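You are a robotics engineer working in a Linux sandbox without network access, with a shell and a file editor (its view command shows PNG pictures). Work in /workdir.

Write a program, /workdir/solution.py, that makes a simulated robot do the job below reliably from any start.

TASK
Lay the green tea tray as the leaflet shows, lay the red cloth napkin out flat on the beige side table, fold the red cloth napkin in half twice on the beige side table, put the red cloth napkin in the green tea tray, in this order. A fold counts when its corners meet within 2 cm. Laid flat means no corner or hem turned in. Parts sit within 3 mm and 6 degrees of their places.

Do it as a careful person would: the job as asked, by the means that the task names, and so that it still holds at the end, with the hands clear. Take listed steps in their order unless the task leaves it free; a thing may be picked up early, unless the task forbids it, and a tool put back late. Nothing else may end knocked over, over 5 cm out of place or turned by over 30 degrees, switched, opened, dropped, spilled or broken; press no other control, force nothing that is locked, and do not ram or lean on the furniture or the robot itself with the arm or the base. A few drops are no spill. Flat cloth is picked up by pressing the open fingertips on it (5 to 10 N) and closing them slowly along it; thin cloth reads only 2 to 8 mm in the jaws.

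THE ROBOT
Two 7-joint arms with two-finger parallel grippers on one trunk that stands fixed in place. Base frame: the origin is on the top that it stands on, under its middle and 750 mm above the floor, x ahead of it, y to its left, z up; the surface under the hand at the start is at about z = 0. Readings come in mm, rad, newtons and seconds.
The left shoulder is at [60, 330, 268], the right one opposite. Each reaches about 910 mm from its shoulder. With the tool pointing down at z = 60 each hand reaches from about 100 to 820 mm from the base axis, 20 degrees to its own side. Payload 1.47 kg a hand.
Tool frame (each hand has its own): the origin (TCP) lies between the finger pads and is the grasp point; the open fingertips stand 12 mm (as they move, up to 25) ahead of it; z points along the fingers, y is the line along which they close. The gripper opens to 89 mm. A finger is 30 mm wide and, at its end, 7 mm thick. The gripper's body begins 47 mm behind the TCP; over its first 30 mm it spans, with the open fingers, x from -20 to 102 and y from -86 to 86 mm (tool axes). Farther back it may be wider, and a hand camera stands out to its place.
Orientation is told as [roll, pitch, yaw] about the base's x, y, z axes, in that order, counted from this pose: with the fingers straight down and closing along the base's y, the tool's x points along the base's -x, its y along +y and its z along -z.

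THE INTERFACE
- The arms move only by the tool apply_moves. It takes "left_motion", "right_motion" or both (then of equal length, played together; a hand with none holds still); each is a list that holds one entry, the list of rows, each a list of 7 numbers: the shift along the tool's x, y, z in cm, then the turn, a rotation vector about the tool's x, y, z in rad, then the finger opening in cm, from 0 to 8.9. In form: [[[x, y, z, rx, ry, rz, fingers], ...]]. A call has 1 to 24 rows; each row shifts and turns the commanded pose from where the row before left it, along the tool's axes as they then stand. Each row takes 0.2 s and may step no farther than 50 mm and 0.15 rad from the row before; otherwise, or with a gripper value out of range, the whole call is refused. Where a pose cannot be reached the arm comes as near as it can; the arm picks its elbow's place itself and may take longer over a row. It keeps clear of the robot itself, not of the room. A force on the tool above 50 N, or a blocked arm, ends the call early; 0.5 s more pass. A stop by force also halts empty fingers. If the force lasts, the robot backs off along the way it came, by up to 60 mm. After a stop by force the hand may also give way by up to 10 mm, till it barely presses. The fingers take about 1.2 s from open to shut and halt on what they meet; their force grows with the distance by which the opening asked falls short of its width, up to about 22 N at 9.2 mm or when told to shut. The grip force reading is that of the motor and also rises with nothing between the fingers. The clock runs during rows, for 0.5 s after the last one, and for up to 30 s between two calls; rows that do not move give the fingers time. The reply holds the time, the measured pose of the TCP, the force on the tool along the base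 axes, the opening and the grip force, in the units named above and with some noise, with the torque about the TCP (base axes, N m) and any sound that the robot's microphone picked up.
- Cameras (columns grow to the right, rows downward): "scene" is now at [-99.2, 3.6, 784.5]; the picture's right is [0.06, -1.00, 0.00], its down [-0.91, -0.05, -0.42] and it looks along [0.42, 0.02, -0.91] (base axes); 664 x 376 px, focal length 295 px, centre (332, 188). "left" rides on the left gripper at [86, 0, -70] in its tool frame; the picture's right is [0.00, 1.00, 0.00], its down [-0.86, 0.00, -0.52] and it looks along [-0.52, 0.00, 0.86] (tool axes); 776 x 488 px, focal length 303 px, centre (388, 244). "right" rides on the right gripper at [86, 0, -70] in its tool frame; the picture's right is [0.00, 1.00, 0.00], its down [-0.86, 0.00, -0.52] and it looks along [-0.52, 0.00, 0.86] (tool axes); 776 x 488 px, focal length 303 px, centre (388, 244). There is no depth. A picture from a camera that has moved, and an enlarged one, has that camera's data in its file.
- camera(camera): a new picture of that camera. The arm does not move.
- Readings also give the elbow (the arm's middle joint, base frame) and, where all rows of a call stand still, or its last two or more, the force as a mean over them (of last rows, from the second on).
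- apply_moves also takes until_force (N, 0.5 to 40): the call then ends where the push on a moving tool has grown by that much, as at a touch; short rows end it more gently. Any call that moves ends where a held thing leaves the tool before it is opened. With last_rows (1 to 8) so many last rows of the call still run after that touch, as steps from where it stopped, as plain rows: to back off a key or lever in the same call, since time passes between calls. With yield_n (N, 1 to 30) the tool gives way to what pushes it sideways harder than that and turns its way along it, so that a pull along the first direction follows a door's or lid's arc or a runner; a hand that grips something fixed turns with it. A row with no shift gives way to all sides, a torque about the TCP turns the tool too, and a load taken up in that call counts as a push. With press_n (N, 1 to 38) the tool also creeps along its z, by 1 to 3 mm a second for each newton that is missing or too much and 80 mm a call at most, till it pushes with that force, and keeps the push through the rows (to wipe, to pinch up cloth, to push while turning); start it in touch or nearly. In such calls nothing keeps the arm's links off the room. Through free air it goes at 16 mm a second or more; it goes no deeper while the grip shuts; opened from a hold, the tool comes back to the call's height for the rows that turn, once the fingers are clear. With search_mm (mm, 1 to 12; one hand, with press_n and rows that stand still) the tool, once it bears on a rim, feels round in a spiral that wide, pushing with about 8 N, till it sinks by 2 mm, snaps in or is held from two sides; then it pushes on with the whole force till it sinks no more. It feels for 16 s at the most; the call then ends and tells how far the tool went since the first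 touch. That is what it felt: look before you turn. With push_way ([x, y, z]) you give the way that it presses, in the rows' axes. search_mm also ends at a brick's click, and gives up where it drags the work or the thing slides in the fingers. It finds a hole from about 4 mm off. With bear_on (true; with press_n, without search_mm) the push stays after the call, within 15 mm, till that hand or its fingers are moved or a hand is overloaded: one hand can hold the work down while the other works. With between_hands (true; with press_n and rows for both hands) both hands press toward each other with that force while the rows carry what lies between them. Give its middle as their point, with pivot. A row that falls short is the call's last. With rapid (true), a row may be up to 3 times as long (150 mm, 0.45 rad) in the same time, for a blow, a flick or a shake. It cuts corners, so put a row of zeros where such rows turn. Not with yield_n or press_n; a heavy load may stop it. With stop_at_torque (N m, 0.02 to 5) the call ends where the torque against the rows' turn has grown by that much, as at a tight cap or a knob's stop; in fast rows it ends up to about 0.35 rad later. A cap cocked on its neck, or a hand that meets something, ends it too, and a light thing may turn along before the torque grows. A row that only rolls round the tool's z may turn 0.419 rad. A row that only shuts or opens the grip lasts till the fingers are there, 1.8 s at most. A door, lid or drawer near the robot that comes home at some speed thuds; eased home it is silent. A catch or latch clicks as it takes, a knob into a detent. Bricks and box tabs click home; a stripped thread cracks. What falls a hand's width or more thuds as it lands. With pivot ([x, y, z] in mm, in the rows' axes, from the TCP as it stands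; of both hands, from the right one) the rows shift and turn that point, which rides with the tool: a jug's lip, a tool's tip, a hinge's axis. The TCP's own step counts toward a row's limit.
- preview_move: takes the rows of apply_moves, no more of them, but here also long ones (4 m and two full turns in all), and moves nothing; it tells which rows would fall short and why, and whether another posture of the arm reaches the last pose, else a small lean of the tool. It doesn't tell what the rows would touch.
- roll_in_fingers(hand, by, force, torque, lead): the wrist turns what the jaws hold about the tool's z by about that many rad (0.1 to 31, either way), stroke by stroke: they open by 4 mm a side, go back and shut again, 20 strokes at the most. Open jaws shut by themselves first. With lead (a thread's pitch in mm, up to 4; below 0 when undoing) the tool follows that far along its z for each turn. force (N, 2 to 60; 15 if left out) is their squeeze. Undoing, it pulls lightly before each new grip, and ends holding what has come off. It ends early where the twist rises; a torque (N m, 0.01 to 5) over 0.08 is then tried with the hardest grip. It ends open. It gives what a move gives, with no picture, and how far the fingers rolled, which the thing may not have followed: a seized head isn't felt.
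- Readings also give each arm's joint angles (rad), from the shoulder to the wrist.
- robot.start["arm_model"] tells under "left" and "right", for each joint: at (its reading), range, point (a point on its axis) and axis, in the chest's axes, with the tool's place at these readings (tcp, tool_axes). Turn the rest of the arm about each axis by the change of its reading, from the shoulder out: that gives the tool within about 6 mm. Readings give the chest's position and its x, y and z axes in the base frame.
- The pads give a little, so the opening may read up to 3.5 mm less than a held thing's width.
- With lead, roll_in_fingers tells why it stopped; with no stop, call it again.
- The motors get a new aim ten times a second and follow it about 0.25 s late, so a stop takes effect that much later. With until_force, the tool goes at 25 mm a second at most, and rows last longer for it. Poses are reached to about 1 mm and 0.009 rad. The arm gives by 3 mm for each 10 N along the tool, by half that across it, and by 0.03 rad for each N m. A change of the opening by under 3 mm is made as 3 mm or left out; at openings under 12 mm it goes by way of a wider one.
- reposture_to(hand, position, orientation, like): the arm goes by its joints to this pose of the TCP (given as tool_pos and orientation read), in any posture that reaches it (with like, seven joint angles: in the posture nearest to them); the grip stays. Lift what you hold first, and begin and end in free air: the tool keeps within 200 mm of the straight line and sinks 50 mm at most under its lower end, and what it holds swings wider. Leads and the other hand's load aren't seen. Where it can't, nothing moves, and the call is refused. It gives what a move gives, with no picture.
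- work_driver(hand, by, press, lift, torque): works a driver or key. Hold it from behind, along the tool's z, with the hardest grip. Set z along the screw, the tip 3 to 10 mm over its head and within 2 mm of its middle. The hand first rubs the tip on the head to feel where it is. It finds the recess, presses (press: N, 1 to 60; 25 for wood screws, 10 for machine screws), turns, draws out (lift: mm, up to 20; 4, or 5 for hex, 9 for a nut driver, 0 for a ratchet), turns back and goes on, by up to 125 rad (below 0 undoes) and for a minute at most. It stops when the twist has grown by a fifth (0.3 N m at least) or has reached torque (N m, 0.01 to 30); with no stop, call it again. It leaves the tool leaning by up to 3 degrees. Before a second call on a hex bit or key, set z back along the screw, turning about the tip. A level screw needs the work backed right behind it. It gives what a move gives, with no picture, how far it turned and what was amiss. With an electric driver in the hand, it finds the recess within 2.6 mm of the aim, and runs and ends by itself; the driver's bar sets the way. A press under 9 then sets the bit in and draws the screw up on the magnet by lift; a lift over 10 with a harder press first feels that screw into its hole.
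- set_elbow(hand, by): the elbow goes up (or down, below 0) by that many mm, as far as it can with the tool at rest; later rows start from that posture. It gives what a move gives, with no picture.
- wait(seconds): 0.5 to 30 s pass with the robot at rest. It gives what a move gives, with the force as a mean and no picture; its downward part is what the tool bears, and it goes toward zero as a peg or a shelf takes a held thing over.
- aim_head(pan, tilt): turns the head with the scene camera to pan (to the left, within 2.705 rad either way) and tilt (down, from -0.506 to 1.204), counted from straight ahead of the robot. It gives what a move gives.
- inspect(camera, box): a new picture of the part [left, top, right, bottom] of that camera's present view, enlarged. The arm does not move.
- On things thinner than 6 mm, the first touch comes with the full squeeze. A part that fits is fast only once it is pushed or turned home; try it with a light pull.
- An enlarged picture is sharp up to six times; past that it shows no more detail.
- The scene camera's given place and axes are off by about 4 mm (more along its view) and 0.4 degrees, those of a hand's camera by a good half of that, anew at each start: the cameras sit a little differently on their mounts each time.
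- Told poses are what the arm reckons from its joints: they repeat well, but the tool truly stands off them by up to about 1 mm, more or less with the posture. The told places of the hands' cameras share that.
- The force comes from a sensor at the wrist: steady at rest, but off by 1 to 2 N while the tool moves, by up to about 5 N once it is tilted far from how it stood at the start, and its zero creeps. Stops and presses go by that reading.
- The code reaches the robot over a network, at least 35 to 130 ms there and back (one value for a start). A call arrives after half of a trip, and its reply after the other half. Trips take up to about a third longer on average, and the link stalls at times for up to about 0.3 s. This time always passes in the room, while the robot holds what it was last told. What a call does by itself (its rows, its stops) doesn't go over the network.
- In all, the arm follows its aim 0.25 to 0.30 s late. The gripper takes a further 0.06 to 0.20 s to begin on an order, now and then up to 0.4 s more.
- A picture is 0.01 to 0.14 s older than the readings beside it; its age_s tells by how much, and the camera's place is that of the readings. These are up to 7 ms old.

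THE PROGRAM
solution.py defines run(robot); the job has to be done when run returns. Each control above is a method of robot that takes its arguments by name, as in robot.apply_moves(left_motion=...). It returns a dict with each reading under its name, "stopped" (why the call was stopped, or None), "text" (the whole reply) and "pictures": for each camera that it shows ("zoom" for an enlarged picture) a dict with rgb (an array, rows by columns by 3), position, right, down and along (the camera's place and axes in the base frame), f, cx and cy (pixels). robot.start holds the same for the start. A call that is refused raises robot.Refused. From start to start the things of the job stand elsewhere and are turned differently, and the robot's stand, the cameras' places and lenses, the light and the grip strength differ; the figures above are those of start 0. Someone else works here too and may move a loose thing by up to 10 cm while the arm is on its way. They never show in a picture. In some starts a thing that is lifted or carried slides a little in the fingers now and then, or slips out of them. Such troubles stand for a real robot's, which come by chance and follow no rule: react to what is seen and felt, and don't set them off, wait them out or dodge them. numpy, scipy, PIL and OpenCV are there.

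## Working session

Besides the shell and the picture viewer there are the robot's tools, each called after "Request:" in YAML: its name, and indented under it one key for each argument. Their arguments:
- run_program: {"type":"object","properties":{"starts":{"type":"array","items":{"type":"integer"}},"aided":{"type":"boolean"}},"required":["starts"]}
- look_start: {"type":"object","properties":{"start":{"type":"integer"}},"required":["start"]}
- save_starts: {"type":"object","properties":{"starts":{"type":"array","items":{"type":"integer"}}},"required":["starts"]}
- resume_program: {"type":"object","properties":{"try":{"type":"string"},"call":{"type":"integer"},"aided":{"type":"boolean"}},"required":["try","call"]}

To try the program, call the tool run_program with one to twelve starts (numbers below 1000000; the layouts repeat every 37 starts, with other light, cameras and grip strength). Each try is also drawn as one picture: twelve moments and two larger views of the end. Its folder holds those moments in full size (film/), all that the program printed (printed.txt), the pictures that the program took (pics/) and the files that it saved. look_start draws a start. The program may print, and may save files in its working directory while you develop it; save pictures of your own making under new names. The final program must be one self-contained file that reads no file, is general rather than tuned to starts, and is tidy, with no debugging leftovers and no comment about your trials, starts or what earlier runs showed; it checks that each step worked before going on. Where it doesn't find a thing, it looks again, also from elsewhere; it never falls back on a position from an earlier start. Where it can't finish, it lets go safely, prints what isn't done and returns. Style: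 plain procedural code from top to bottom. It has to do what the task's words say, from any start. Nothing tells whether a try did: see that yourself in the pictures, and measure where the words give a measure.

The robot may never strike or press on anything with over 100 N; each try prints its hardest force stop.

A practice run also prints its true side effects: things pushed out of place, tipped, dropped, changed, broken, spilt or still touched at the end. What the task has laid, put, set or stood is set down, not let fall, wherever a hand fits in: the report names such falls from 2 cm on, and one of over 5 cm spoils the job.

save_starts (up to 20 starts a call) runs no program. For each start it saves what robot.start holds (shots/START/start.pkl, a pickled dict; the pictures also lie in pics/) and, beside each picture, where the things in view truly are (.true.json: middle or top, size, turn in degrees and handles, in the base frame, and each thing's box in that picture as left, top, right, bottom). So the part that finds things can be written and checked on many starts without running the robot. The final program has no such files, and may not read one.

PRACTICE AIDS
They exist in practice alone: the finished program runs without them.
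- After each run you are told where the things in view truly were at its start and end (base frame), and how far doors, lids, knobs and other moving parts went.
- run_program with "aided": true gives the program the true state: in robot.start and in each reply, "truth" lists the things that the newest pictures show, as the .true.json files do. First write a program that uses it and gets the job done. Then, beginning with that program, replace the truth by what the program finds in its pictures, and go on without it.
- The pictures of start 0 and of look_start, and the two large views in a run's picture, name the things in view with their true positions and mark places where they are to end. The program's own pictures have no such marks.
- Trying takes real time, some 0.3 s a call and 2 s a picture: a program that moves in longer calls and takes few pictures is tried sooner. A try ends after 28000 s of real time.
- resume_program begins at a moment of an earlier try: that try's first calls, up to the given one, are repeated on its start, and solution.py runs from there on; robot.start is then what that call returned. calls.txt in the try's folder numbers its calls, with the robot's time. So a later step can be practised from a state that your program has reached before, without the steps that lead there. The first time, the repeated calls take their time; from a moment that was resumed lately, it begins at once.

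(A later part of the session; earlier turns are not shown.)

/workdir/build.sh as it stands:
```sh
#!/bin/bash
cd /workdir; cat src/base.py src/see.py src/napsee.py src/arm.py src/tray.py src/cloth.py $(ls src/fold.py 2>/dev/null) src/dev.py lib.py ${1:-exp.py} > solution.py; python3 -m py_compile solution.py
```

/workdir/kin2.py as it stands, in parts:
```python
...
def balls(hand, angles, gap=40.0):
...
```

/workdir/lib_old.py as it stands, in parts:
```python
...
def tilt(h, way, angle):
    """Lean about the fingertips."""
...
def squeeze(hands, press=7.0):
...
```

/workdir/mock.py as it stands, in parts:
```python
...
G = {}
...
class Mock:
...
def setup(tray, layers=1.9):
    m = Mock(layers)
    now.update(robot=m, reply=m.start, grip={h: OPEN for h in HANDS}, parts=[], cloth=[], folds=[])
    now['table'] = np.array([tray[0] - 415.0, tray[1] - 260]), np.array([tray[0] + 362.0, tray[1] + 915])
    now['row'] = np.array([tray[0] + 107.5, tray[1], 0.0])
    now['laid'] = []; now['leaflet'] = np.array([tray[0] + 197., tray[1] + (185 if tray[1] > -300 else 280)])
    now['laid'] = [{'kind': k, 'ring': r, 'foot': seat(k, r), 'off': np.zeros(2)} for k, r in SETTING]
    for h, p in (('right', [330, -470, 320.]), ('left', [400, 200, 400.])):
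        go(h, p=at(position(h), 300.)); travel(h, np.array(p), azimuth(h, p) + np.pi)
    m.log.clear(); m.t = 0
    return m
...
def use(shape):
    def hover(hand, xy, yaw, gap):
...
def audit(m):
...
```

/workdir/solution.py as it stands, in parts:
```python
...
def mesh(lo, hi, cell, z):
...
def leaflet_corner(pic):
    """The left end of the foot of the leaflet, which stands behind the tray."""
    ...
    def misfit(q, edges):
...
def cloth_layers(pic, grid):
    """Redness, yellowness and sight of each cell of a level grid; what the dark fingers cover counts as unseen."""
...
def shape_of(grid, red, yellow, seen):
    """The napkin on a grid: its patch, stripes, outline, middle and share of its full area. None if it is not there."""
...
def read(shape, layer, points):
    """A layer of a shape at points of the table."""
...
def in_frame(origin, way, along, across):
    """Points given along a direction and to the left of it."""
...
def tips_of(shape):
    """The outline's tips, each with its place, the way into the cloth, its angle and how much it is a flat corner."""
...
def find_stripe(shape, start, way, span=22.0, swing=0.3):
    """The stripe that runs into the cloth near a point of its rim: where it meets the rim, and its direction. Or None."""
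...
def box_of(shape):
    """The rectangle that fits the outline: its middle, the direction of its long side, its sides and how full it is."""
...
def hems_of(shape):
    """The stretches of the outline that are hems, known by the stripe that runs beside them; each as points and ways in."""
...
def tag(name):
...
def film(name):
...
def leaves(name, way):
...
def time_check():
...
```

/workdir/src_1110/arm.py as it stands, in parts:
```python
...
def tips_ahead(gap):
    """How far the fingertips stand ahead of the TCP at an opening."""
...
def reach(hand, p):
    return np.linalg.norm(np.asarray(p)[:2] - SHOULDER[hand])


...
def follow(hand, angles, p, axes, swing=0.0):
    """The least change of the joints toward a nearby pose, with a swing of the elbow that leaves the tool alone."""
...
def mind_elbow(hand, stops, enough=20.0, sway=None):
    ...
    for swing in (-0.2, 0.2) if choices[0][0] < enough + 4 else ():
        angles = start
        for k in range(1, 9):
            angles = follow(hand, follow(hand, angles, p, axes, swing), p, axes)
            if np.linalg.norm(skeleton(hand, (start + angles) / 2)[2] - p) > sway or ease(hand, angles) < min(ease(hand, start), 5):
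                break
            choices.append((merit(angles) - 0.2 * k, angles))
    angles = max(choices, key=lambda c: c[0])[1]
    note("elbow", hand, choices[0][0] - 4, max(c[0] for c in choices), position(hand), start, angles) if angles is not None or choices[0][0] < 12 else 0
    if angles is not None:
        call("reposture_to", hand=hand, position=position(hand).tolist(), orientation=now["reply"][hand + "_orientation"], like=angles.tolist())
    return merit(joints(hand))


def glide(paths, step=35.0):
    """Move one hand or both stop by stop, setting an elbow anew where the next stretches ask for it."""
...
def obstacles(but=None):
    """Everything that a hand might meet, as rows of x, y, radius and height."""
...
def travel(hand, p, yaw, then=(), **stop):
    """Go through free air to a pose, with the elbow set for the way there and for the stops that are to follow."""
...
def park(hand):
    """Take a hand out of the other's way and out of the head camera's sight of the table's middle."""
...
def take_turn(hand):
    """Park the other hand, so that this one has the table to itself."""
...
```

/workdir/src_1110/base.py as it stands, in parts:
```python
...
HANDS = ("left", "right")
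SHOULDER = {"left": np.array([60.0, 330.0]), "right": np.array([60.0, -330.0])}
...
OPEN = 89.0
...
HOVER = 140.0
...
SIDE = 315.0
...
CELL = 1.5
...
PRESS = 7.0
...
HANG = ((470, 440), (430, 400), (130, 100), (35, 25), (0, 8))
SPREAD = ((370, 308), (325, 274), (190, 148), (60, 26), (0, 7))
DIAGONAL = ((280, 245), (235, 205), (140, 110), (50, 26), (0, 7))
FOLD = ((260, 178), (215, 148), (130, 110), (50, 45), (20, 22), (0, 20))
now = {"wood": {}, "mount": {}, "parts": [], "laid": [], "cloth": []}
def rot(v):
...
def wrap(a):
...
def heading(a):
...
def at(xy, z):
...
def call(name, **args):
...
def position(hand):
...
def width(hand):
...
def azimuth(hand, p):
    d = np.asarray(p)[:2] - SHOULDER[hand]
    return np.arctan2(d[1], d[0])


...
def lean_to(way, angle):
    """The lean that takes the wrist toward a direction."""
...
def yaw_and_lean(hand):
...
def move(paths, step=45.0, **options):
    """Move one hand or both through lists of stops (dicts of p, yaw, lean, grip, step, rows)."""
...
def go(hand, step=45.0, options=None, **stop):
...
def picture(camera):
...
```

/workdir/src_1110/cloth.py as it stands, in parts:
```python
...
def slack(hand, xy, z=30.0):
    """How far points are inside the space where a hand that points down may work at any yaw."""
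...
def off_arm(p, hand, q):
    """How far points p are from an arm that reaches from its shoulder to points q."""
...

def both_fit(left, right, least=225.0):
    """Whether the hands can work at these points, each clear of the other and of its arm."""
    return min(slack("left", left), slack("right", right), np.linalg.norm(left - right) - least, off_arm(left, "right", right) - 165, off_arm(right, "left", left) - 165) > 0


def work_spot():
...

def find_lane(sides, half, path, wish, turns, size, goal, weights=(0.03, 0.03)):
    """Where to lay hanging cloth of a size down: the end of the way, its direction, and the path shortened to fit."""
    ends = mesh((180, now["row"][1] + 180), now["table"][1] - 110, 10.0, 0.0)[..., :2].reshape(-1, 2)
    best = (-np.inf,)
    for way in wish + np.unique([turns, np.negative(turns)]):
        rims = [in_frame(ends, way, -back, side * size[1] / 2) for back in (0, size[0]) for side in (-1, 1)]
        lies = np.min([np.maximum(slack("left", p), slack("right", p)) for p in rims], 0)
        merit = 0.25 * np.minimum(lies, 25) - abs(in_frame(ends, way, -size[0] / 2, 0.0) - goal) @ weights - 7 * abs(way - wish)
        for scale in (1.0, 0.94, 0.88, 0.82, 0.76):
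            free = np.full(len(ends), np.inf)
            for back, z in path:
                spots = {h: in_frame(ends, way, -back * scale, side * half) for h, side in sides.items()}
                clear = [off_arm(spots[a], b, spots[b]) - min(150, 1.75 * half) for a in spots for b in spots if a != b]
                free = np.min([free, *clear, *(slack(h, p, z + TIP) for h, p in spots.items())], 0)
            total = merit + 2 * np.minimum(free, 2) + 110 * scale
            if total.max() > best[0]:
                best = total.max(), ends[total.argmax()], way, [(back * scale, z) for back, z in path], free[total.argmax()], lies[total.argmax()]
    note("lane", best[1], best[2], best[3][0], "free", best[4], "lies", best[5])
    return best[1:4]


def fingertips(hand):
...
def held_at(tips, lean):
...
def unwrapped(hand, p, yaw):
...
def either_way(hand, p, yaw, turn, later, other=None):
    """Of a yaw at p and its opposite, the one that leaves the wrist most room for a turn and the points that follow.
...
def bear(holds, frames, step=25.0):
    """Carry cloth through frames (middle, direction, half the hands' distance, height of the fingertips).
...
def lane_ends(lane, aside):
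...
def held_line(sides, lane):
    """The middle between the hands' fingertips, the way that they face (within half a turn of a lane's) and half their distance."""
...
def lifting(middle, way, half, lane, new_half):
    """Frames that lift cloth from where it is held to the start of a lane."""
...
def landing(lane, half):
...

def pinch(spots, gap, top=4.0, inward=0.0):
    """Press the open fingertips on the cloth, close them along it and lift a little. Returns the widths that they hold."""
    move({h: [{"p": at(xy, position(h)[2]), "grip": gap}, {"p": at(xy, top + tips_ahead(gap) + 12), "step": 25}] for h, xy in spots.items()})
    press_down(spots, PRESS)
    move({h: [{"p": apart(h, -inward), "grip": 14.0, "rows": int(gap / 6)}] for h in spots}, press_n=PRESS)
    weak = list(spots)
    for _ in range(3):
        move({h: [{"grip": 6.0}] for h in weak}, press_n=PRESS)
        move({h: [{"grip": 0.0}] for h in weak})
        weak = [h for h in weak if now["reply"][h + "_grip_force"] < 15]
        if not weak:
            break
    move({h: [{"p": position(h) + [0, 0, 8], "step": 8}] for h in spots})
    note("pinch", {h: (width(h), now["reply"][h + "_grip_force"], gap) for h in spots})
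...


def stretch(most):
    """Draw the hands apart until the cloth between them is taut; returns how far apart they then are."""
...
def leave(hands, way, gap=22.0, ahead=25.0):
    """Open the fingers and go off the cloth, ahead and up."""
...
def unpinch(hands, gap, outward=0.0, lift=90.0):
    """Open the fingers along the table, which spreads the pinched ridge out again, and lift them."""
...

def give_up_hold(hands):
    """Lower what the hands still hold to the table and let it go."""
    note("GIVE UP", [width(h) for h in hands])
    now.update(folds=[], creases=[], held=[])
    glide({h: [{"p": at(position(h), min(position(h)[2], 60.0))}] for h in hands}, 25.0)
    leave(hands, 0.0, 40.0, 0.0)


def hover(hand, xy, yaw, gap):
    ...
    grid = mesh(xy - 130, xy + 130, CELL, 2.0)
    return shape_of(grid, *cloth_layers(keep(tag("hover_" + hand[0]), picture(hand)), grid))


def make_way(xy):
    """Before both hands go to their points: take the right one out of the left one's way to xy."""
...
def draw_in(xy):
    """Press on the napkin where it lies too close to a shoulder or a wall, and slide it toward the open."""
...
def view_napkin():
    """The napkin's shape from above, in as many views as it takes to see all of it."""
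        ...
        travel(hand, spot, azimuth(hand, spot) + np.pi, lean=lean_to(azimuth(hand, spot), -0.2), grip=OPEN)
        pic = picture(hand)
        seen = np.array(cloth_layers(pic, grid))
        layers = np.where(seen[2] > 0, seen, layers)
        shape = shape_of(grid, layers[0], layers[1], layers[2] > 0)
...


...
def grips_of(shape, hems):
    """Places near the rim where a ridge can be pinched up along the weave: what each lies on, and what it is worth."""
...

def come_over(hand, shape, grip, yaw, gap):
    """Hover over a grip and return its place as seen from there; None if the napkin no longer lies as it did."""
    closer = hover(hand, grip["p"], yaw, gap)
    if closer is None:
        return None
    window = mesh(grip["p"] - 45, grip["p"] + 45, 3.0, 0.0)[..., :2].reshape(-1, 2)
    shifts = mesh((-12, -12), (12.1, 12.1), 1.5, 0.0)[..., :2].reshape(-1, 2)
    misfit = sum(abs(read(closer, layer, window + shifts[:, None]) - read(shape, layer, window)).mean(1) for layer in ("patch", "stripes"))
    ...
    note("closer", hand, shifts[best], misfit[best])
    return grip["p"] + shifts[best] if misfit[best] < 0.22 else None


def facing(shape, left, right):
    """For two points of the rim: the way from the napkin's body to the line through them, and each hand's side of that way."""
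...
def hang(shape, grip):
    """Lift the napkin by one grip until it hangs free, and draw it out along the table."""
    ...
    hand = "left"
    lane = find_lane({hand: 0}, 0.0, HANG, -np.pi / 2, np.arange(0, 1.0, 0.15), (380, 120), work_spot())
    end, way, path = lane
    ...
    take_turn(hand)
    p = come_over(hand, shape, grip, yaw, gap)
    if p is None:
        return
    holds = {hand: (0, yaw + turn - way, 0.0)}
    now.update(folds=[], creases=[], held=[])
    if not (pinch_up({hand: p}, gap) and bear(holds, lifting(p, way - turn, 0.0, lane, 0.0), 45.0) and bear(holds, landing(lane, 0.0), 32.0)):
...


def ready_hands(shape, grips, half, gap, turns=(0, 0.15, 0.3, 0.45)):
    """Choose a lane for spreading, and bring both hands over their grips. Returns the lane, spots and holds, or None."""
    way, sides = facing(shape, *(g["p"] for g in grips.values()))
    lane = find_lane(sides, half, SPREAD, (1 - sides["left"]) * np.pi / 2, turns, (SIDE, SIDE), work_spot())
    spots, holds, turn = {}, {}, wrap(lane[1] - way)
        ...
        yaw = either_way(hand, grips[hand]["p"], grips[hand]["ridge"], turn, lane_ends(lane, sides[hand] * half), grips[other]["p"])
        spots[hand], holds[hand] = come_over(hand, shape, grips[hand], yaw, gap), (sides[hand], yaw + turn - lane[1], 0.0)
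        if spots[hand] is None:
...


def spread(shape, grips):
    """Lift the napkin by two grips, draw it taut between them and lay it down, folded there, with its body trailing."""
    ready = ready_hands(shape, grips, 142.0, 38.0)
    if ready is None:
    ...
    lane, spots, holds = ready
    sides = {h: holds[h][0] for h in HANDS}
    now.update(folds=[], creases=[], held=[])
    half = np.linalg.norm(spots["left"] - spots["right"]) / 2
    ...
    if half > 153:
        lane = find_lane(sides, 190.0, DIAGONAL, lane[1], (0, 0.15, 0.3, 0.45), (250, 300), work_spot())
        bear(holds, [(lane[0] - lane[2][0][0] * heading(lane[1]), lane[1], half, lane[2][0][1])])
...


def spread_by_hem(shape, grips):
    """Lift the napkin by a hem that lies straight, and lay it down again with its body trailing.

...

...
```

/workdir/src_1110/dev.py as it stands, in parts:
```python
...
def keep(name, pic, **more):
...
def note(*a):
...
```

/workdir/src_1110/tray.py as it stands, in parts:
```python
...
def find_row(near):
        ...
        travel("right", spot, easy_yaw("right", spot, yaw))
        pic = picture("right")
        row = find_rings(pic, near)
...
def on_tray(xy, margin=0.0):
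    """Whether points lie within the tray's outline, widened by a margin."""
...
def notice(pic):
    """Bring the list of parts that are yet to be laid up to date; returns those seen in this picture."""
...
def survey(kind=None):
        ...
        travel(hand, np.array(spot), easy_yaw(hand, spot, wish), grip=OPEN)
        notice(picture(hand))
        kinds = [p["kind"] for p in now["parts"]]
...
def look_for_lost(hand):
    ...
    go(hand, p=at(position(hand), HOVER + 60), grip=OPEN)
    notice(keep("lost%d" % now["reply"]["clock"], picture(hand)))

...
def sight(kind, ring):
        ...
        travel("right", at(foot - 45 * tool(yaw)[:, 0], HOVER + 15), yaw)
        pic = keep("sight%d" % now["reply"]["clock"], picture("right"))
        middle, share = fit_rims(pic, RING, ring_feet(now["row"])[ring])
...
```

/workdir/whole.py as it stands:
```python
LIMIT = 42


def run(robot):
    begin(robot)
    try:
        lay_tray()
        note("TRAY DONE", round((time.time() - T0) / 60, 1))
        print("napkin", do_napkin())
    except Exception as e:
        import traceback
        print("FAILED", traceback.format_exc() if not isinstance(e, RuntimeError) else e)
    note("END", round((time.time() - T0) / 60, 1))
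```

```bash
cd /workdir && cp -r src src_1320 && python3 - <<'E'
import re
def sub(f, a, b, n=1):
    s=open(f).read(); assert s.count(a)>=1, (f,a); 
    if n==1: assert s.count(a)==1, (f,a,s.count(a))
    open(f,'w').write(s.replace(a,b))
B,A,C,T='src/base.py','src/arm.py','src/cloth.py','src/tray.py'
sub(B,'SPREAD = ((370, 308), (325, 274), (190, 148), (60, 26), (0, 7))','SPREAD = ((370, 305), (355, 279), (290, 254), (190, 158), (60, 28), (0, 7))')
sub(B,'FOLD = ((260, 178), (215, 148), (130, 110), (50, 45), (20, 22), (0, 20))','''FOLD = ((250, 158), (235, 147), (150, 134), (95, 112), (45, 65), (15, 26), (0, 20))
# The way of the strip's end in the second fold: the distance from the fold, the height and the hand's tilt.
ARC = ((110, 50, 0.7), (60, 95, 0.2), (0, 120, -0.3), (-60, 85, -0.55), (-108, 40, -0.6))''')
sub(B,'''    d = np.asarray(p)[:2] - SHOULDER[hand]
    return np.arctan2(d[1], d[0])''','''    d = np.asarray(p)[..., :2] - SHOULDER[hand]
    return np.arctan2(d[..., 1], d[..., 0])''')
sub(A,'return np.linalg.norm(np.asarray(p)[:2] - SHOULDER[hand])','return np.linalg.norm(np.asarray(p)[..., :2] - SHOULDER[hand], axis=-1)')
sub(A,'''    note("elbow", hand, choices[0][0] - 4, max(c[0] for c in choices), position(hand), start, angles) if angles is not None or choices[0][0] < 12 else 0
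''','')
sub(T,'''    notice(keep("lost%d" % now["reply"]["clock"], picture(hand)))''','''    notice(picture(hand))''')
sub(T,'''        pic = keep("sight%d" % now["reply"]["clock"], picture("right"))''','''        pic = picture("right")''')

sub(C,'''def both_fit(left, right, least=225.0):
    """Whether the hands can work at these points, each clear of the other and of its arm."""
    return min(slack("left", left), slack("right", right), np.linalg.norm(left - right) - least, off_arm(left, "right", right) - 165, off_arm(right, "left", left) - 165) > 0
''','''def hands_room(left, right):
    """How far the hands are inside their spaces at these points, and clear of each other's arms."""
    clear = np.minimum(190.0, 0.9 * np.linalg.norm(left - right, axis=-1))
    return np.min([slack("left", left), slack("right", right), off_arm(left, "right", right) - clear, off_arm(right, "left", left) - clear], 0)


def line_room(middle, way, ahead, half):
    """The room for both hands at the ends of a line that lies across a direction, some way ahead of a middle."""
    return hands_room(*(in_frame(middle, way, ahead, side * half * np.sign(np.cos(way))) for side in (1, -1)))
''')
sub(C,'''def find_lane(sides, half, path, wish, turns, size, goal, weights=(0.03, 0.03)):
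    """Where to lay hanging cloth of a size down: the end of the way, its direction, and the path shortened to fit."""''','''def find_lane(sides, half, path, wish, turns, size, suits=None):
    """Where to lay hanging cloth of a size down: the end of the way, its direction, and the path shortened to fit.

    suits rates the cloth's middle and direction for the step that is to follow.
    """''')
sub(C,'''        rims = [in_frame(ends, way, -back, side * size[1] / 2) for back in (0, size[0]) for side in (-1, 1)]
        lies = np.min([np.maximum(slack("left", p), slack("right", p)) for p in rims], 0)
        merit = 0.25 * np.minimum(lies, 25) - abs(in_frame(ends, way, -size[0] / 2, 0.0) - goal) @ weights - 7 * abs(way - wish)
''','''        middles = in_frame(ends, way, 14 - size[0] / 2, 0.0)
        rims = [in_frame(middles, way, a * size[0] / 2, b * size[1] / 2) for a in (-1, 1) for b in (-1, 1)]
        lies = np.min([np.maximum(slack("left", p), slack("right", p)) for p in rims], 0)
        merit = 0.25 * np.minimum(lies, 25) - 0.03 * abs(middles - work_spot()).sum(1) - 7 * abs(way - wish) + (suits(middles, way) if suits else 0)
''')
sub(C,'''                best = total.max(), ends[total.argmax()], way, [(back * scale, z) for back, z in path], free[total.argmax()], lies[total.argmax()]
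    note("lane", best[1], best[2], best[3][0], "free", best[4], "lies", best[5])
    return best[1:4]''','''                best = total.max(), ends[total.argmax()], way, [(back * scale, z) for back, z in path]
                now["dev_lane"] = free[total.argmax()], lies[total.argmax()], suits and suits(middles[total.argmax()], way)
    note("lane", best[1], best[2], best[3][0], "free, lies, suits", *now["dev_lane"])
    return best[1:]''')
sub(C,'''def pinch(spots, gap, top=4.0, inward=0.0):''','''def squeeze(hands, **options):
    """Shut fingers that are nearly closed, and once more where they halt with a weak grip."""
    for _ in range(3):
        move({h: [{"grip": 6.0}] for h in hands}, **options)
        move({h: [{"grip": 0.0}] for h in hands})
        hands = [h for h in hands if now["reply"][h + "_grip_force"] < 15]
        if not hands:
            return


def pinch(spots, gap, top=4.0, inward=0.0):''')
sub(C,'''    weak = list(spots)
    for _ in range(3):
        move({h: [{"grip": 6.0}] for h in weak}, press_n=PRESS)
        move({h: [{"grip": 0.0}] for h in weak})
        weak = [h for h in weak if now["reply"][h + "_grip_force"] < 15]
        if not weak:
            break
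''','''    squeeze(list(spots), press_n=PRESS)
''')
sub(C,'''def give_up_hold(hands):
    """Lower what the hands still hold to the table and let it go."""
    note("GIVE UP", [width(h) for h in hands])
    now.update(folds=[], creases=[], held=[])
''','''def forget_napkin():
    """The napkin is about to change: its folds, and which of its grips and hems were tried, no longer count."""
    now.update(folds=[], creases=[], held=[], tried=[])


def give_up_hold(hands):
    """Lower what the hands still hold to the table and let it go."""
    note("GIVE UP", [width(h) for h in hands])
    forget_napkin()
''')
sub(C,'''    return shape_of(grid, *cloth_layers(keep(tag("hover_" + hand[0]), picture(hand)), grid))''','''    pic = picture(hand)
    keep(tag("hover_" + hand[0]), pic)
    return shape_of(grid, *cloth_layers(pic, grid))''')
sub(C,'''def come_over(hand, shape, grip, yaw, gap):
    """Hover over a grip and return its place as seen from there; None if the napkin no longer lies as it did."""
    closer = hover(hand, grip["p"], yaw, gap)
    if closer is None:
        return None
    window = mesh(grip["p"] - 45, grip["p"] + 45, 3.0, 0.0)[..., :2].reshape(-1, 2)
''','''def come_over(hand, shape, p, yaw, gap, landmark=None):
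    """Hover over a point of the napkin and return its place as seen from there; None if the napkin no longer lies as it did."""
    closer = hover(hand, p, yaw, gap)
    if closer is None:
        return None
    landmark = p if landmark is None else landmark
    window = mesh(landmark - 45, landmark + 45, 3.0, 0.0)[..., :2].reshape(-1, 2)
''')
sub(C,'''    return grip["p"] + shifts[best] if misfit[best] < 0.22 else None''','''    return p + shifts[best] * (misfit[best] < 0.22) if misfit[best] < 0.38 else None''')
sub(C,'(380, 120), work_spot())','(400, 120))')
sub(C,'p = come_over(hand, shape, grip, yaw, gap)','p = come_over(hand, shape, p, yaw, gap)')
sub(C,'''    holds = {hand: (0, yaw + turn - way, 0.0)}
    now.update(folds=[], creases=[], held=[])''','''    holds = {hand: (0, yaw + turn - way, 0.0)}
    forget_napkin()''')
sub(C,'def ready_hands(shape, grips, half, gap, turns=(0, 0.15, 0.3, 0.45)):','def ready_hands(shape, grips, half, gap, turns, suits=None):')
sub(C,'turns, (SIDE, SIDE), work_spot())','turns, (SIDE, SIDE), suits)')
sub(C,'come_over(hand, shape, grips[hand], yaw, gap)','come_over(hand, shape, grips[hand]["p"], yaw, gap)')
sub(C,'ready = ready_hands(shape, grips, 142.0, 38.0)','ready = ready_hands(shape, grips, 142.0, 38.0, (0, 0.15, 0.3, 0.45))')
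sub(C,'''    sides = {h: holds[h][0] for h in HANDS}
    now.update(folds=[], creases=[], held=[])''','''    sides = {h: holds[h][0] for h in HANDS}
    forget_napkin()''')
sub(C,'(250, 300), work_spot())','(278, 300))')
s=open(C).read()
s=s[:s.index('def spread_by_hem')]+'''def flaw(hems, way):
    """How much the hem that faces a direction is turned in or crumpled (0 to 1)."""
    return np.clip((85 - sum((np.cos(hem["ways"] - way) < -0.8).sum() for hem in hems)) / 33, 0, 1)


def spread_by_hem(shape, grips):
    """Lift the napkin by one side, so that the opposite hem falls open, and lay it down again with its body trailing.

    It is laid so that it can be folded next, or taken by the hem opposite a side that is still turned in.
    """
    span = np.linalg.norm(grips["left"]["p"] - grips["right"]["p"])
    faces, hems = facing(shape, *(g["p"] for g in grips.values()))[0], hems_of(shape)
    wishes = {k: 0.12 + 0.3 * flaw(hems, faces - k * np.pi / 2) * shape["share"] for k in (-1, 1)}

    def suits(middles, way):
        rooms = [(wish, line_room(middles, way + k * np.pi / 2, 144.0, 119.0)) for k, wish in wishes.items()]
        rooms.append((0.4, np.maximum(*(line_room(middles, way + k * np.pi / 2, 0.0, 144.0) for k in (0, 1)))))
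        return sum(wish * np.clip(room, -40, 12) for wish, room in rooms)

    ready = ready_hands(shape, grips, span / 2 - 8, 42.0, (0, 0.2, 0.4, 0.55, 0.67, 0.78), suits)
    if ready is None:
        return
    lane, spots, holds = ready
    if pinch(spots, 42.0, 12.0, 16.0).min() < 1.3:
        return unpinch(HANDS, 42.0, 19.0)
    earlier = now["held"]
    forget_napkin()
    middle, way, half = held_line({h: holds[h][0] for h in HANDS}, lane)
    if not bear(holds, lifting(middle, way, half, lane, half), 35.0):
        return give_up_hold(HANDS)
    half = stretch(span + 30) / 2 - 3
    note("taut", 2 * half + 6, "span", span)
    film("taut")
    if not bear(holds, landing(lane, half)):
        return give_up_hold(HANDS)
    unpinch(HANDS, 42.0, 23.0)
    now["napkin"], now["held"] = lane[0] - 140 * heading(lane[1]), [w + lane[1] - way for w in earlier[-3:]] + [lane[1]]


def rate_pair(shape, hems, left, right):
    """How promising it is to spread the napkin by two grips, the least distance for the hands, and the way to do it."""
    span, (way, _) = np.linalg.norm(left["p"] - right["p"]), facing(shape, left["p"], right["p"])
    ease = 0.2 * (left["p"] - right["p"])[1] / span - 0.6 * sum(np.cos(w - way) > 0.8 for w in now["held"]) - left["tried"] - right["tried"]
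    beyond = max((shape["outline"] - left["p"]) @ heading(way))
    if span < 255 and all(np.cos(g["ridge"] - way) < -0.95 for g in (left, right)):
        value = 3.0 + span / 100 + 0.5 * sum(g["on"] == "corner" for g in (left, right)) + 1.6 * flaw(hems, way + np.pi) + ease
        line, hemmed = np.linspace(left["p"], right["p"], 20) + 13 * heading(way), np.vstack([shape["middle"]] + [h["points"] for h in hems])
        if all(g["on"] in ("corner", "hem") for g in (left, right)) and np.mean(np.linalg.norm(line[:, None] - hemmed, axis=-1).min(1) < 16) > 0.62:
            return value, 172.0, spread_by_hem
        if shape["share"] > 0.72 and beyond < 45:
            return value - 1.7, 200.0, spread_by_hem
    return min(span, 290) / 200 + left["worth"] + right["worth"] + ease - beyond * np.clip(5 * (shape["share"] - 0.45), 0, 1) / 110, 200.0, spread


def unfold(shape):
    """One step toward a flat napkin: spread it by a hem, else by two grips far apart, else hang it by one."""
    hems = hems_of(shape)
    grips = [{**g, "tried": 0.6 * sum(np.linalg.norm(g["p"] - p) < 25 for p in now["tried"])} for g in grips_of(shape, hems)]
    near = {h: [g for g in grips if slack(h, g["p"]) > 0] for h in HANDS}
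    couples = [(a, b) for a in near["left"] for b in near["right"] if np.linalg.norm(a["p"] - b["p"]) > 172 and a["p"][1] > b["p"][1] - 30]
    choices = sorted(((*rate_pair(shape, hems, a, b), a, b) for a, b in couples), key=lambda c: -c[0])
    for value, least, step, left, right in choices:
        if shape["share"] > 0.235 and np.linalg.norm(left["p"] - right["p"]) > least and hands_room(left["p"], right["p"]) > 0 and len(now["tried"]) < 10:
            note(step.__name__.upper(), value, [(g["p"], g["on"], round(g["worth"], 2)) for g in (left, right)])
            now["tried"] += [left["p"], right["p"]]
            return step(shape, {"left": left, "right": right})
    grip = max(grips, key=lambda g: g["worth"] + 0.7 * (g["on"] in ("tip", "corner")) + g["cover"] + 0.01 * min(slack("left", g["p"]), 5) - g["tried"]
               + (np.linalg.norm(g["p"] - shape["middle"]) - 0.5 * np.linalg.norm(g["p"] - work_spot())) / 300)
    note("HANG", grip["p"], grip["on"], grip["worth"], slack("left", grip["p"]))
    now["tried"].append(grip["p"])
    if slack("left", grip["p"]) > 0:
        return hang(shape, grip)
    draw_in(grip["p"])


def lies_flat(shape):
    """Whether four corners lie out at their full distances, with the square between them filled."""
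    corners = np.array([t["p"] for t in tips_of(shape) if t["square"] > 0.5])
    if len(corners) != 4:
        return False
    spans = np.sort(np.linalg.norm(corners[:, None] - corners, axis=-1), axis=1)
    return spans[:, 1].min() > 292 and spans[:, 3].min() > 416 and shape["share"] > 0.91 and box_of(shape)[3] > 0.945 and sum(len(h["points"]) for h in hems_of(shape)) > 322
'''
open(C,'w').write(s)
E
cat > src/fold.py <<'E'

# ---------------------------------------------------------------- folding the napkin and putting it in the tray

def strip_room(middle, along):
    """How far a strip that lies there is inside the space where it can be folded again and drawn away."""
    fin, wrist, far_end, far_wrist = (in_frame(middle, along, *uv) for uv in ((97, -72), (360, 0), (-SIDE / 2, 0), (-293, 0)))
    turn = 300 * (along - azimuth("right", fin) - 0.3)
    return np.min([slack("right", fin), slack("left", far_end), turn, now["table"][1][1] - 62 - wrist[..., 1], 712 - reach("left", far_wrist)], 0)


def closer_stripe(hand, stripe, inset, yaw, gap):
    """Hover over the end of a stripe and find it again from there; None if it has gone."""
    shape = hover(hand, stripe[0] + inset * heading(stripe[1]), yaw, gap)
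    return None if shape is None else find_stripe(shape, *stripe, 12.0, 0.12)


def fold_once(shape):
    """Pinch up both ends of the middle stripe, let the halves hang side by side and lay them down.

    Returns whether the napkin lay so that it could be tried.
    """
    middle, line, _, _ = box_of(shape)
    sides, spots, holds = {"left": 1, "right": -1}, {}, {}
    way = max((line % (np.pi / 2) - k * np.pi / 2 for k in (0, 1)), key=lambda w: min(line_room(middle, w, 0.0, 144.0), 5) - abs(w))
    stripes = {h: find_stripe(shape, in_frame(middle, way, 0.0, s * SIDE / 2), way - s * np.pi / 2) for h, s in sides.items()}
    if any(s is None for s in stripes.values()) or line_room(middle, way, 0.0, 144.0) < -5 or len(now["tried"]) > 2:
        return False
    note("FOLD1")
    now["tried"].append(middle)
    lane = find_lane(sides, 146.0, FOLD, 0.0, (0, 0.1, 0.2, 0.3, 0.4), (SIDE / 2, SIDE), lambda p, w: 1.5 * np.minimum(strip_room(p, w + np.pi / 2), 6))
    make_way(stripes["left"][0])
    for hand, side in sides.items():
        yaw = either_way(hand, stripes[hand][0], way + np.pi / 2, lane[1] - way, lane_ends(lane, side * 146.0))
        stripe = closer_stripe(hand, stripes[hand], 13.0, yaw, 38.0)
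        if stripe is None:
            return True
        spots[hand], holds[hand] = stripe[0] + 13 * heading(stripe[1]) - 1.0 * heading(way), (side, yaw - way, 0.0)
    widths = pinch(spots, 38.0)
    if widths.min() < 1.35 or widths.max() > 6:
        unpinch(HANDS, 38.0)
        return True
    forget_napkin()
    middle, way, half = held_line(sides, lane)
    if bear(holds, lifting(middle, way, half - 1, lane, half - 2)):
        half = stretch(320.0) / 2 - 3
        leaves("hang1", lane[1])
        if bear(holds, landing(lane, half)):
            leave(HANDS, lane[1])
            now["napkin"], now["folds"] = lane[0] - 65 * heading(lane[1]), [lane[1]]
            return True
    give_up_hold(HANDS)
    return True


def folded_once(shape):
    _, _, (length, breadth), full = box_of(shape)
    return len(now["folds"]) == 1 and 303 < length < 327 and 143 < breadth < 163 and full > 0.945


def tilted(tip, way, angle, gap):
    """A stop for a hand whose wrist leans toward a direction, given the place of the fingertip on that side."""
    lean = lean_to(way, angle)
    return {"p": tip + rot([*lean, 0.0]) @ at(-gap / 2 * heading(way), tips_ahead(gap)), "lean": lean, "grip": gap}


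def straddle(edge, way, inset):
    """Pin the cloth inside an edge with one fingertip of the right hand, and close the other on it from outside."""
    def pinned(z, gap):
        return tilted(at(edge - inset * heading(way), z), way + np.pi, -0.14, gap)

    move({"right": [pinned(28.0, 38.0)]})
    move({"right": [pinned(0.0, 38.0)]}, 3.0, until_force=2.5)
    move({"right": [{"rows": 3}, dict(pinned(position("right")[2] - pinned(0.0, 38.0)["p"][2], 14.0), rows=8)]}, press_n=4.0)
    squeeze(["right"], press_n=4.0)
    note("straddle", width("right"), now["reply"]["right_grip_force"])
    return width("right")


def lift_fin(fin, along):
    """Take the standing ridge of the strip's spine with the right hand and raise it, so that the strip's end gapes."""
    move({"right": [{"p": at(fin, 50.0)}, {"p": at(fin, tips_ahead(30.0) + 4.5), "step": 8}, {"grip": 14.0, "rows": 3}]})
    squeeze(["right"])
    note("fin", width("right"), now["reply"]["right_grip_force"])
    if width("right") < 1.3:
        go("right", p=at(fin, 55.0), grip=38.0)
        straddle(in_frame(fin, along, 0.0, -7.0), along - np.pi / 2, 21.0)
    if width("right") > 1.3:
        move({"right": [held_at(at(fin, 20.0), (0.0, 0.0)), held_at(at(in_frame(fin, along, 0.0, 10.0), 46.0), lean_to(along, -0.4))]}, 12.0)
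    return width("right") > 1.3


def fold_again(strip):
    """Raise the strip's left end with the right hand, slide a finger of the left under it and turn it over to the other end.

    Returns whether the strip lay so that it could be tried.
    """
    middle, line, (length, breadth), _ = box_of(strip)
    along, end, spine = line % np.pi, length / 2 - 2, breadth / 2
    note("FOLD2", strip_room(middle, along))
    if strip_room(middle, along) < -25 or len(now["tried"]) > 3:
        return False
    now["tried"].append(middle)
    take_turn("right")
    fin = in_frame(middle, along, end - 60, 7 - spine)
    fin = come_over("right", strip, fin, max(along, azimuth("right", fin) + 0.28), 30.0, in_frame(middle, along, end - 25, 20 - spine))
    if fin is None:
        return True
    middle = in_frame(fin, along, 60 - end, spine - 7)

    def scoop(u, v, z, angle, gap):
        return tilted(at(in_frame(middle, along, u, v), z), along, angle, gap)

    if lift_fin(fin, along):
        under = 58 - spine
        travel("left", at(in_frame(middle, along, end + 90, under), 150.0), along + np.pi / 2, grip=60.0)
        glide({"left": [scoop(end + 48, under, 38, 0.75, 60.0), scoop(end + 28, under, 7, 0.75, 60.0)]})
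        move({"left": [scoop(end - 14, under, 7, 0.75, 60.0)]}, 10.0)
        lowered = held_at(at(in_frame(fin, along, 0.0, 5.0), 18.0), lean_to(along, -0.3))
        move({"left": [scoop(end - 22, under + 15, 9, 0.75, 60.0), scoop(end - 27, 14, 17, 0.95, 44.0)], "right": [{}, lowered]}, 7.0)
        move({"left": [dict(scoop(end - 29, 14, 19, 1.0, 14.0), rows=5), scoop(end - 29, 14, 19, 1.0, 6.0)]})
        squeeze(["left"])
        note("scoop", width("left"), now["reply"]["left_grip_force"])
        film("scoop")
    go("right", grip=20.0, rows=2)
    move({"right": [{"p": position("right") + [0, 0, 30], "step": 12}, {"p": position("right") + at(-100 * heading(along), 110)}]})
    park("right")
    if 1.4 < width("left") < 7:
        arc = [scoop(u, 14 - 4 * (u < 0), z, angle, 0.0) for u, z, angle in ARC + ((19 - end, 17, -0.6),)]
        if glide({"left": arc}, 20.0):
            now.update(napkin=middle - 79 * heading(along), folds=[along - np.pi / 2, along], tried=[])
        go("left", grip=20.0, rows=2)
        off = position("left") - at(25 * heading(along), 0.0)
        move({"left": [{"p": off + [0, 0, 35], "step": 8}, {"p": off + [0, 0, 110], "lean": lean_to(along, -0.2)}]})
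        go("left", p=position("left") + [0, 60, 80], lean=(0.0, 0.0))
    elif position("left")[2] < 100:
        move({"left": [scoop(end - 27, 14, 12, 0.8, 50.0), scoop(end + 28, 14, 7, 0.75, 50.0), scoop(end + 48, 14, 60, 0.5, 50.0)]}, 12.0)
        go("left", p=at(position("left"), HOVER), lean=(0.0, 0.0))
    return True


def folded_twice(shape):
    _, _, sides, full = box_of(shape)
    return len(now["folds"]) == 2 and 144 < sides[1] and sides[0] < 168 and full > 0.925


def spine_of(shape):
    """The middle of the folded napkin's first fold, and the way that this side faces."""
    middle, line, _, _ = box_of(shape)
    way = now["folds"][0] + wrap(4 * (line - now["folds"][0])) / 4
    covered = read(shape, "patch", in_frame(middle, way, np.arange(0.0, 130.0, 0.5)[:, None], [-15, 0, 15]))
    return middle + 0.5 * covered.mean(1).sum() * heading(way), way


def draw_into_tray(shape):
    """Take all layers of the napkin at its spine, turn it toward the tray and draw it, low, over the rim."""
    (spine, way), into = spine_of(shape), now["row"][2] - np.pi / 2
    take_turn("right")
    spine = come_over("right", shape, spine, way - np.pi / 2, 38.0)
    if spine is None:
        return
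    now["tried"].append(spine)
    if straddle(spine, way, 21.0 + 3 * (len(now["tried"]) - 1)) > 1.3:
        film("spine")
        pivot = fingertips("right")[:2] - 80 * heading(way)
        frames = [(pivot + 80 * heading(w), w, 0.0, 12.0) for w in np.linspace(way, into, 2 + int(abs(into - way) / 0.3))]
        ahead = (frames[-1][0] - now["row"][:2]) @ heading(into)
        course = ((-175, 35.0), (-150, 42.0), (-90, 42.0), (37, 24.0), (72, 12.0))
        frames += [(in_frame(now["row"][:2], into, d, -145.0), into, 0.0, z) for d, z in course if d > min(ahead + 20, 30)]
        bear({"right": (0, unwrapped("right", spine, way - np.pi / 2) - way, 0.0)}, frames, 15.0)
        turned = yaw_and_lean("right")[0] + np.pi / 2
        now["napkin"], now["folds"] = position("right")[:2] - 70 * heading(turned), [turned, turned + np.pi / 2]
    leave(["right"], now["folds"][0], 22.0, 5.0)


def in_tray(shape):
    return on_tray(shape["outline"], 2.0).all()


def do_napkin():
    """Look at the napkin and take the step that is due, until it lies folded in the tray."""
    now["napkin"] = np.mean(now["cloth"], 0) if now["cloth"] else work_spot()
    for hand in HANDS[::-1]:
        park(hand)
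    call("aim_head", pan=0.0, tilt=1.1)
    now.update(leaflet=leaflet_corner(picture("scene")), cloth=[])
    forget_napkin()
    for _ in range(50):
        time_check()
        shape = view_napkin()
        if in_tray(shape):
            return folded_twice(shape)
        try:
            if folded_twice(shape):
                note("CARRY")
                draw_into_tray(shape)
            elif not ((folded_once(shape) and fold_again(shape)) or (lies_flat(shape) and fold_once(shape))):
                unfold(shape)
        except RuntimeError as trouble:
            print(trouble)
            let_everything_go()
    return False
E
cat >> src/arm.py <<'E'


def let_everything_go():
    """Lower what a hand holds until it rests, open the fingers and lift both hands."""
    for hand in HANDS:
        if now["reply"][hand + "_grip_force"] > 8 and width(hand) > 1.2:
            go(hand, p=at(position(hand), 32.0), step=10, options={"until_force": 4.0})
        go(hand, grip=min(max(width(hand) + 12.0, 30.0), OPEN))
    for hand in HANDS:
        go(hand, p=at(position(hand), max(position(hand)[2], HOVER + 40)), lean=(0.0, 0.0), step=25)
E
sed -i 's/folds=\[\], creases=\[\], held=\[\])/folds=[], creases=[], held=[], tried=[])/' src/dev.py
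sed -i "s/parts=\[\], cloth=\[\], folds=\[\])/parts=[], cloth=[], folds=[], creases=[], held=[], tried=[])/" mock.py
./build.sh whole.py && grep -n "both_fit" solution.py
```

```text
(no output)
```

```bash
cd /workdir && sed -i 's/21.0 + 3 \* (len(now\["tried"\]) - 1))/(18.0, 21.0, 24.0)[len(now["tried"]) % 3])/' src/fold.py && ./build.sh whole.py && cat > t31.py <<'E'
exec(open('/workdir/mock.py').read())
def rect(mid,way,a,b):
    grid=mesh(mid-260,mid+260,CELL,2.0); d=grid[...,:2]-mid; u,v=d@heading(way),d@heading(way+np.pi/2)
    red=((abs(u)<a)&(abs(v)<b))*1.0; st=sum((abs(w+h-47-55*k)<2.5)*1.0 for w,h in ((u,a+1),(v,b+1)) for k in range(5))
    return shape_of(grid,red,np.clip(st,0,1)*red,np.ones(red.shape,bool))
lanes=[]
fl=G['find_lane']
def f2(*a,**k):
    r=fl(*a,**k); lanes.append((r,now['dev_lane'])); return r
G['find_lane']=f2
def look(mid):
    park('right'); travel('left',at(mid,400.),azimuth('left',mid)+np.pi); m.log.clear(); m.t=0
def leaflet_gap():
    L=obstacles(); L=L[L[:,3]<500]; best=1e9
    for s in m.log[::2]:
        for h in HANDS:
            b=balls(h,s[h][0],s[h][2]); 
            if b[:,2].min()>300: continue
            dz=np.maximum(b[:,None,2]-L[None,:,3],0); D=np.hypot(np.maximum(np.linalg.norm(b[:,None,:2]-L[None,:,:2],axis=-1)-L[None,:,2],0),dz)-b[:,None,3]
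            D[:,(L[:,2]==70)]=1e9
            if D.min()<best: best=D.min(); i,j=np.unravel_index(D.argmin(),D.shape); w=(h[0],b[i].round().astype(int).tolist(),L[j].round().astype(int).tolist())
    return f'things {best:.0f}'+(str(w) if best<12 else '')
for tray in [(x,y) for x in (322,372) for y in (-434,-384,-334,-284,-234,-184)]:
    m=setup(tray,2.2); mid,way=work_spot(),0.1
    out=''
    for k in range(2):
        sh=rect(mid,way,156,156); use(sh); look(mid); unfold(sh); l,dv=lanes[-1]; mid,way=l[0]-144*heading(l[1]),l[1]
        out+=f" hem {mid.round()} {way:.2f} {l[2][0][0]:.0f} free {dv[0]:.0f} sides {[int(line_room(mid,way+k*np.pi/2,144.,119.)) for k in range(4)]} {audit(m)} |"
    print(tray,out)
    sh=rect(mid,way,156,156); use(sh); look(mid); assert lies_flat(sh); ok=fold_once(sh); l,dv=lanes[-1]
    mid,way=l[0]-65*heading(l[1]),l[1]
    print('   fold1',ok,mid.round(),round(way,2),round(l[2][0][0]),'free %.0f lies %.0f'%dv[:2],'room %.0f'%strip_room(mid,way+np.pi/2),audit(m),leaflet_gap())
    sh=rect(mid,way,76,158); use(sh); look(mid); assert folded_once(sh); ok=fold_again(sh); print('   fold2',ok,audit(m),leaflet_gap())
    mid=now['napkin']; sh=rect(mid,way,78,79); use(sh); look(mid); assert folded_twice(sh); draw_into_tray(sh); print('   carry',(now['napkin']-tray).round(),np.round(now['folds'],2),audit(m),leaflet_gap())
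E
time python3 t31.py 2>&1 | cut -c1-330
```

```text
(322, -434)  hem [353.  52.] 3.54 326 free 1 sides [4, 9, 32, -40] arms 71 wall 36 joint 0.15 t 36 | hem [389.  67.] 0.20 348 free 2 sides [10, -90, -7, -7] arms 74 wall 24 joint 0.53 t 40 |
   fold1 True [400.  71.] -0.4 250 free 4 lies 8 room 16 arms 55 wall 22 joint 0.31 t 32 things 67
   fold2 True arms 12 wall 24 joint 0.07 t 40 L[469. 188.  43.] R[488. 128.  68.] [458. 162.  56.  16.] [490. 132.  59.  16.] things 79
   carry [-38.  -2.] [4.71 6.28] arms 225 wall 39 joint 0.07 t 33 things 15
(322, -384)  hem [353.  72.] 3.54 326 free 6 sides [-3, -20, 12, -50] arms 46 wall 29 joint 0.10 t 36 | hem [377. 100.] 0.40 326 free 2 sides [7, -68, -12, 7] arms 75 wall 25 joint 0.45 t 39 |
   fold1 True [400. 111.] -0.4 250 free 8 lies 4 room 7 arms 96 wall 83 joint 0.29 t 30 things 56
   fold2 True arms 12 wall 16 joint 0.10 t 40 L[469. 228.  43.] R[488. 168.  68.] [458. 202.  56.  16.] [490. 172.  59.  16.] things 79
   carry [-38.  -2.] [4.71 6.28] arms 236 wall 26 joint 0.08 t 31 things 15
(322, -334)  hem [368.  97.] -0.78 326 free 6 sides [10, 10, 3, 16] arms 35 wall 118 joint 0.56 t 38 | hem [352. 135.] 2.36 326 free 5 sides [-15, 1, 25, 25] arms 58 wall 133 joint 0.19 t 37 |
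   fold1 True [400. 111.] -0.4 250 free 6 lies -3 room 7 arms 96 wall 105 joint 0.29 t 33 things 48
   fold2 True arms 15 wall 97 joint 0.10 t 40 L[472. 236.  43.] R[488. 168.  68.] [461. 209.  56.  16.] [490. 172.  59.  16.] things 76
   carry [-38.  -2.] [4.71 6.28] arms 285 wall 128 joint 0.07 t 31 things 15
(322, -284)  hem [399. 275.] -0.20 348 free 2 sides [0, -156, 8, 10] arms 72 wall 152 joint 0.56 t 38 | hem [352. 155.] 2.36 326 free 4 sides [-27, 1, 25, 18] arms 65 wall 174 joint 0.07 t 39 |
   fold1 True [398. 155.] -0.3 250 free 6 lies 12 room 6 arms 93 wall 141 joint 0.25 t 32 things 38
   fold2 True arms 12 wall 136 joint 0.13 t 40 L[455. 278.  43.] R[480. 221.  68.] [446. 251.  56.  16.] [481. 224.  59.  16.] things 72
   carry [-37.  -2.] [4.71 6.28] arms 274 wall 145 joint 0.06 t 31 things 15
(322, -234)  hem [399. 275.] -0.20 348 free 2 sides [0, -156, 8, 10] arms 72 wall 202 joint 0.56 t 38 | hem [363. 230.] 2.74 303 free 5 sides [-7, 15, 22, -85] arms 74 wall 229 joint 0.03 t 37 |
   fold1 True [398. 155.] -0.3 250 free 2 lies -13 room 6 arms 100 wall 188 joint 0.25 t 32 things 33
   fold2 True arms 12 wall 191 joint 0.08 t 41 L[455. 278.  43.] R[480. 221.  68.] [446. 251.  56.  16.] [481. 224.  59.  16.] things 44
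   carry [-38.  -2.] [-1.57  0.  ] arms 336 wall 201 joint 0.05 t 31 things 2('r', [497, 42, 93, 22], [518, 41, 5, 75])
(322, -184)  hem [399. 285.] -0.20 326 free 5 sides [0, -164, 3, 11] arms 45 wall 251 joint 0.58 t 37 | hem [393. 270.] 2.74 281 free 2 sides [-25, 5, -7, -135] arms 73 wall 271 joint 0.08 t 36 |
   fold1 True [358. 195.] -0.3 220 free 2 lies -11 room -4 arms 100 wall 243 joint 0.23 t 32 things 70
   fold2 True arms -10 wall 244 joint -0.04 t 41 L[398. 315.  45.] R[440. 261.  68.] [496. 340. 102.  26.] [488. 308.  95.  18.] things 30
   carry [-38.  -2.] [4.71 6.28] arms 259 wall 259 joint -15.77 t 57 things 15
(372, -434)  hem [372. 105.] 2.36 370 free 4 sides [0, 21, 35, 39] arms 68 wall 41 joint 0.18 t 37 | hem [408.  37.] -0.78 370 free 5 sides [20, 20, 22, 38] arms 64 wall 23 joint 0.58 t 38 |
   fold1 True [398.  25.] -0.3 250 free 3 lies 32 room 50 arms 93 wall 38 joint 0.32 t 32 things 81
   fold2 True arms 15 wall 20 joint 0.21 t 41 L[457. 156.  43.] R[480.  91.  68.] [449. 129.  56.  16.] [481.  94.  59.  16.] things 103
   carry [-38.  -2.] [-1.57  0.  ] arms 254 wall 28 joint 0.23 t 31 things 15
(372, -384)  hem [362. 105.] 2.36 370 free 4 sides [0, 11, 35, 46] arms 44 wall 29 joint 0.12 t 38 | hem [408.  87.] -0.78 370 free 5 sides [20, 20, 5, 44] arms 59 wall 63 joint 0.56 t 36 |
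   fold1 True [400.  81.] -0.4 250 free 8 lies 48 room 16 arms 96 wall 70 joint 0.30 t 31 things 100
   fold2 True arms 12 wall 30 joint 0.10 t 40 L[469. 198.  43.] R[488. 138.  68.] [458. 172.  56.  16.] [490. 142.  59.  16.] things 115
   carry [-38.  -2.] [4.71 6.28] arms 251 wall 111 joint 0.23 t 31 things 15
(372, -334)  hem [398.  85.] 0.78 370 free 4 sides [30, 5, 38, 10] arms 44 wall 115 joint 0.47 t 38 | hem [372. 145.] 2.36 370 free 3 sides [-21, 12, 29, 11] arms 69 wall 119 joint 0.26 t 38 |
   fold1 True [408. 145.] -0.3 250 free 6 lies 25 room 8 arms 93 wall 108 joint 0.27 t 31 things 74
   fold2 True arms 15 wall 40 joint -0.01 t 40 L[467. 276.  43.] R[490. 211.  68.] [459. 249.  56.  16.] [491. 214.  59.  16.] things 115
   carry [-38.  -2.] [4.71 6.28] arms 250 wall 53 joint 0.11 t 33 things 15
(372, -284)  hem [399. 275.] -0.20 348 free 2 sides [39, -156, 8, 10] arms 72 wall 152 joint 0.56 t 38 | hem [383. 190.] 2.74 348 free 1 sides [17, 25, 41, -65] arms 74 wall 178 joint 0.07 t 37 |
   fold1 True [398. 155.] -0.3 250 free 6 lies 49 room 6 arms 100 wall 149 joint 0.24 t 32 things 85
   fold2 True arms 12 wall 141 joint 0.13 t 39 L[455. 278.  43.] R[480. 221.  68.] [446. 251.  56.  16.] [481. 224.  59.  16.] things 88
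   carry [-38.  -2.] [4.71 6.28] arms 274 wall 152 joint 0.22 t 31 things 15
(372, -234)  hem [419. 265.] -0.20 370 free 2 sides [30, -159, 16, 5] arms 72 wall 203 joint 0.57 t 38 | hem [383. 240.] 2.74 348 free 1 sides [-9, 20, 35, -105] arms 74 wall 226 joint 0.11 t 38 |
   fold1 True [398. 155.] -0.3 250 free 8 lies 1 room 6 arms 100 wall 191 joint 0.25 t 32 things 79
   fold2 True arms 12 wall 200 joint 0.07 t 41 L[455. 278.  43.] R[480. 221.  68.] [446. 251.  56.  16.] [481. 224.  59.  16.] things 55
   carry [-38.  -2.] [4.71 6.28] arms 337 wall 218 joint 0.22 t 30 things 15
(372, -184)  hem [439. 275.] -0.20 370 free 4 sides [10, -179, 15, 4] arms 45 wall 252 joint 0.60 t 36 | hem [393. 270.] 2.74 326 free -0 sides [-25, 6, 27, -135] arms 67 wall 271 joint 0.17 t 36 |
   fold1 True [378. 175.] -0.3 235 free 2 lies -16 room 2 arms 100 wall 241 joint 0.24 t 32 things 50
   fold2 True arms 12 wall 242 joint -0.04 t 41 L[435. 298.  43.] R[460. 241.  68.] [426. 271.  56.  16.] [461. 244.  59.  16.] things 36
   carry [-37.  -2.] [-1.57  0.  ] arms 314 wall 258 joint 0.25 t 30 things 15
real	1m12.584s
user	1m10.627s
sys	0m0.337s
```

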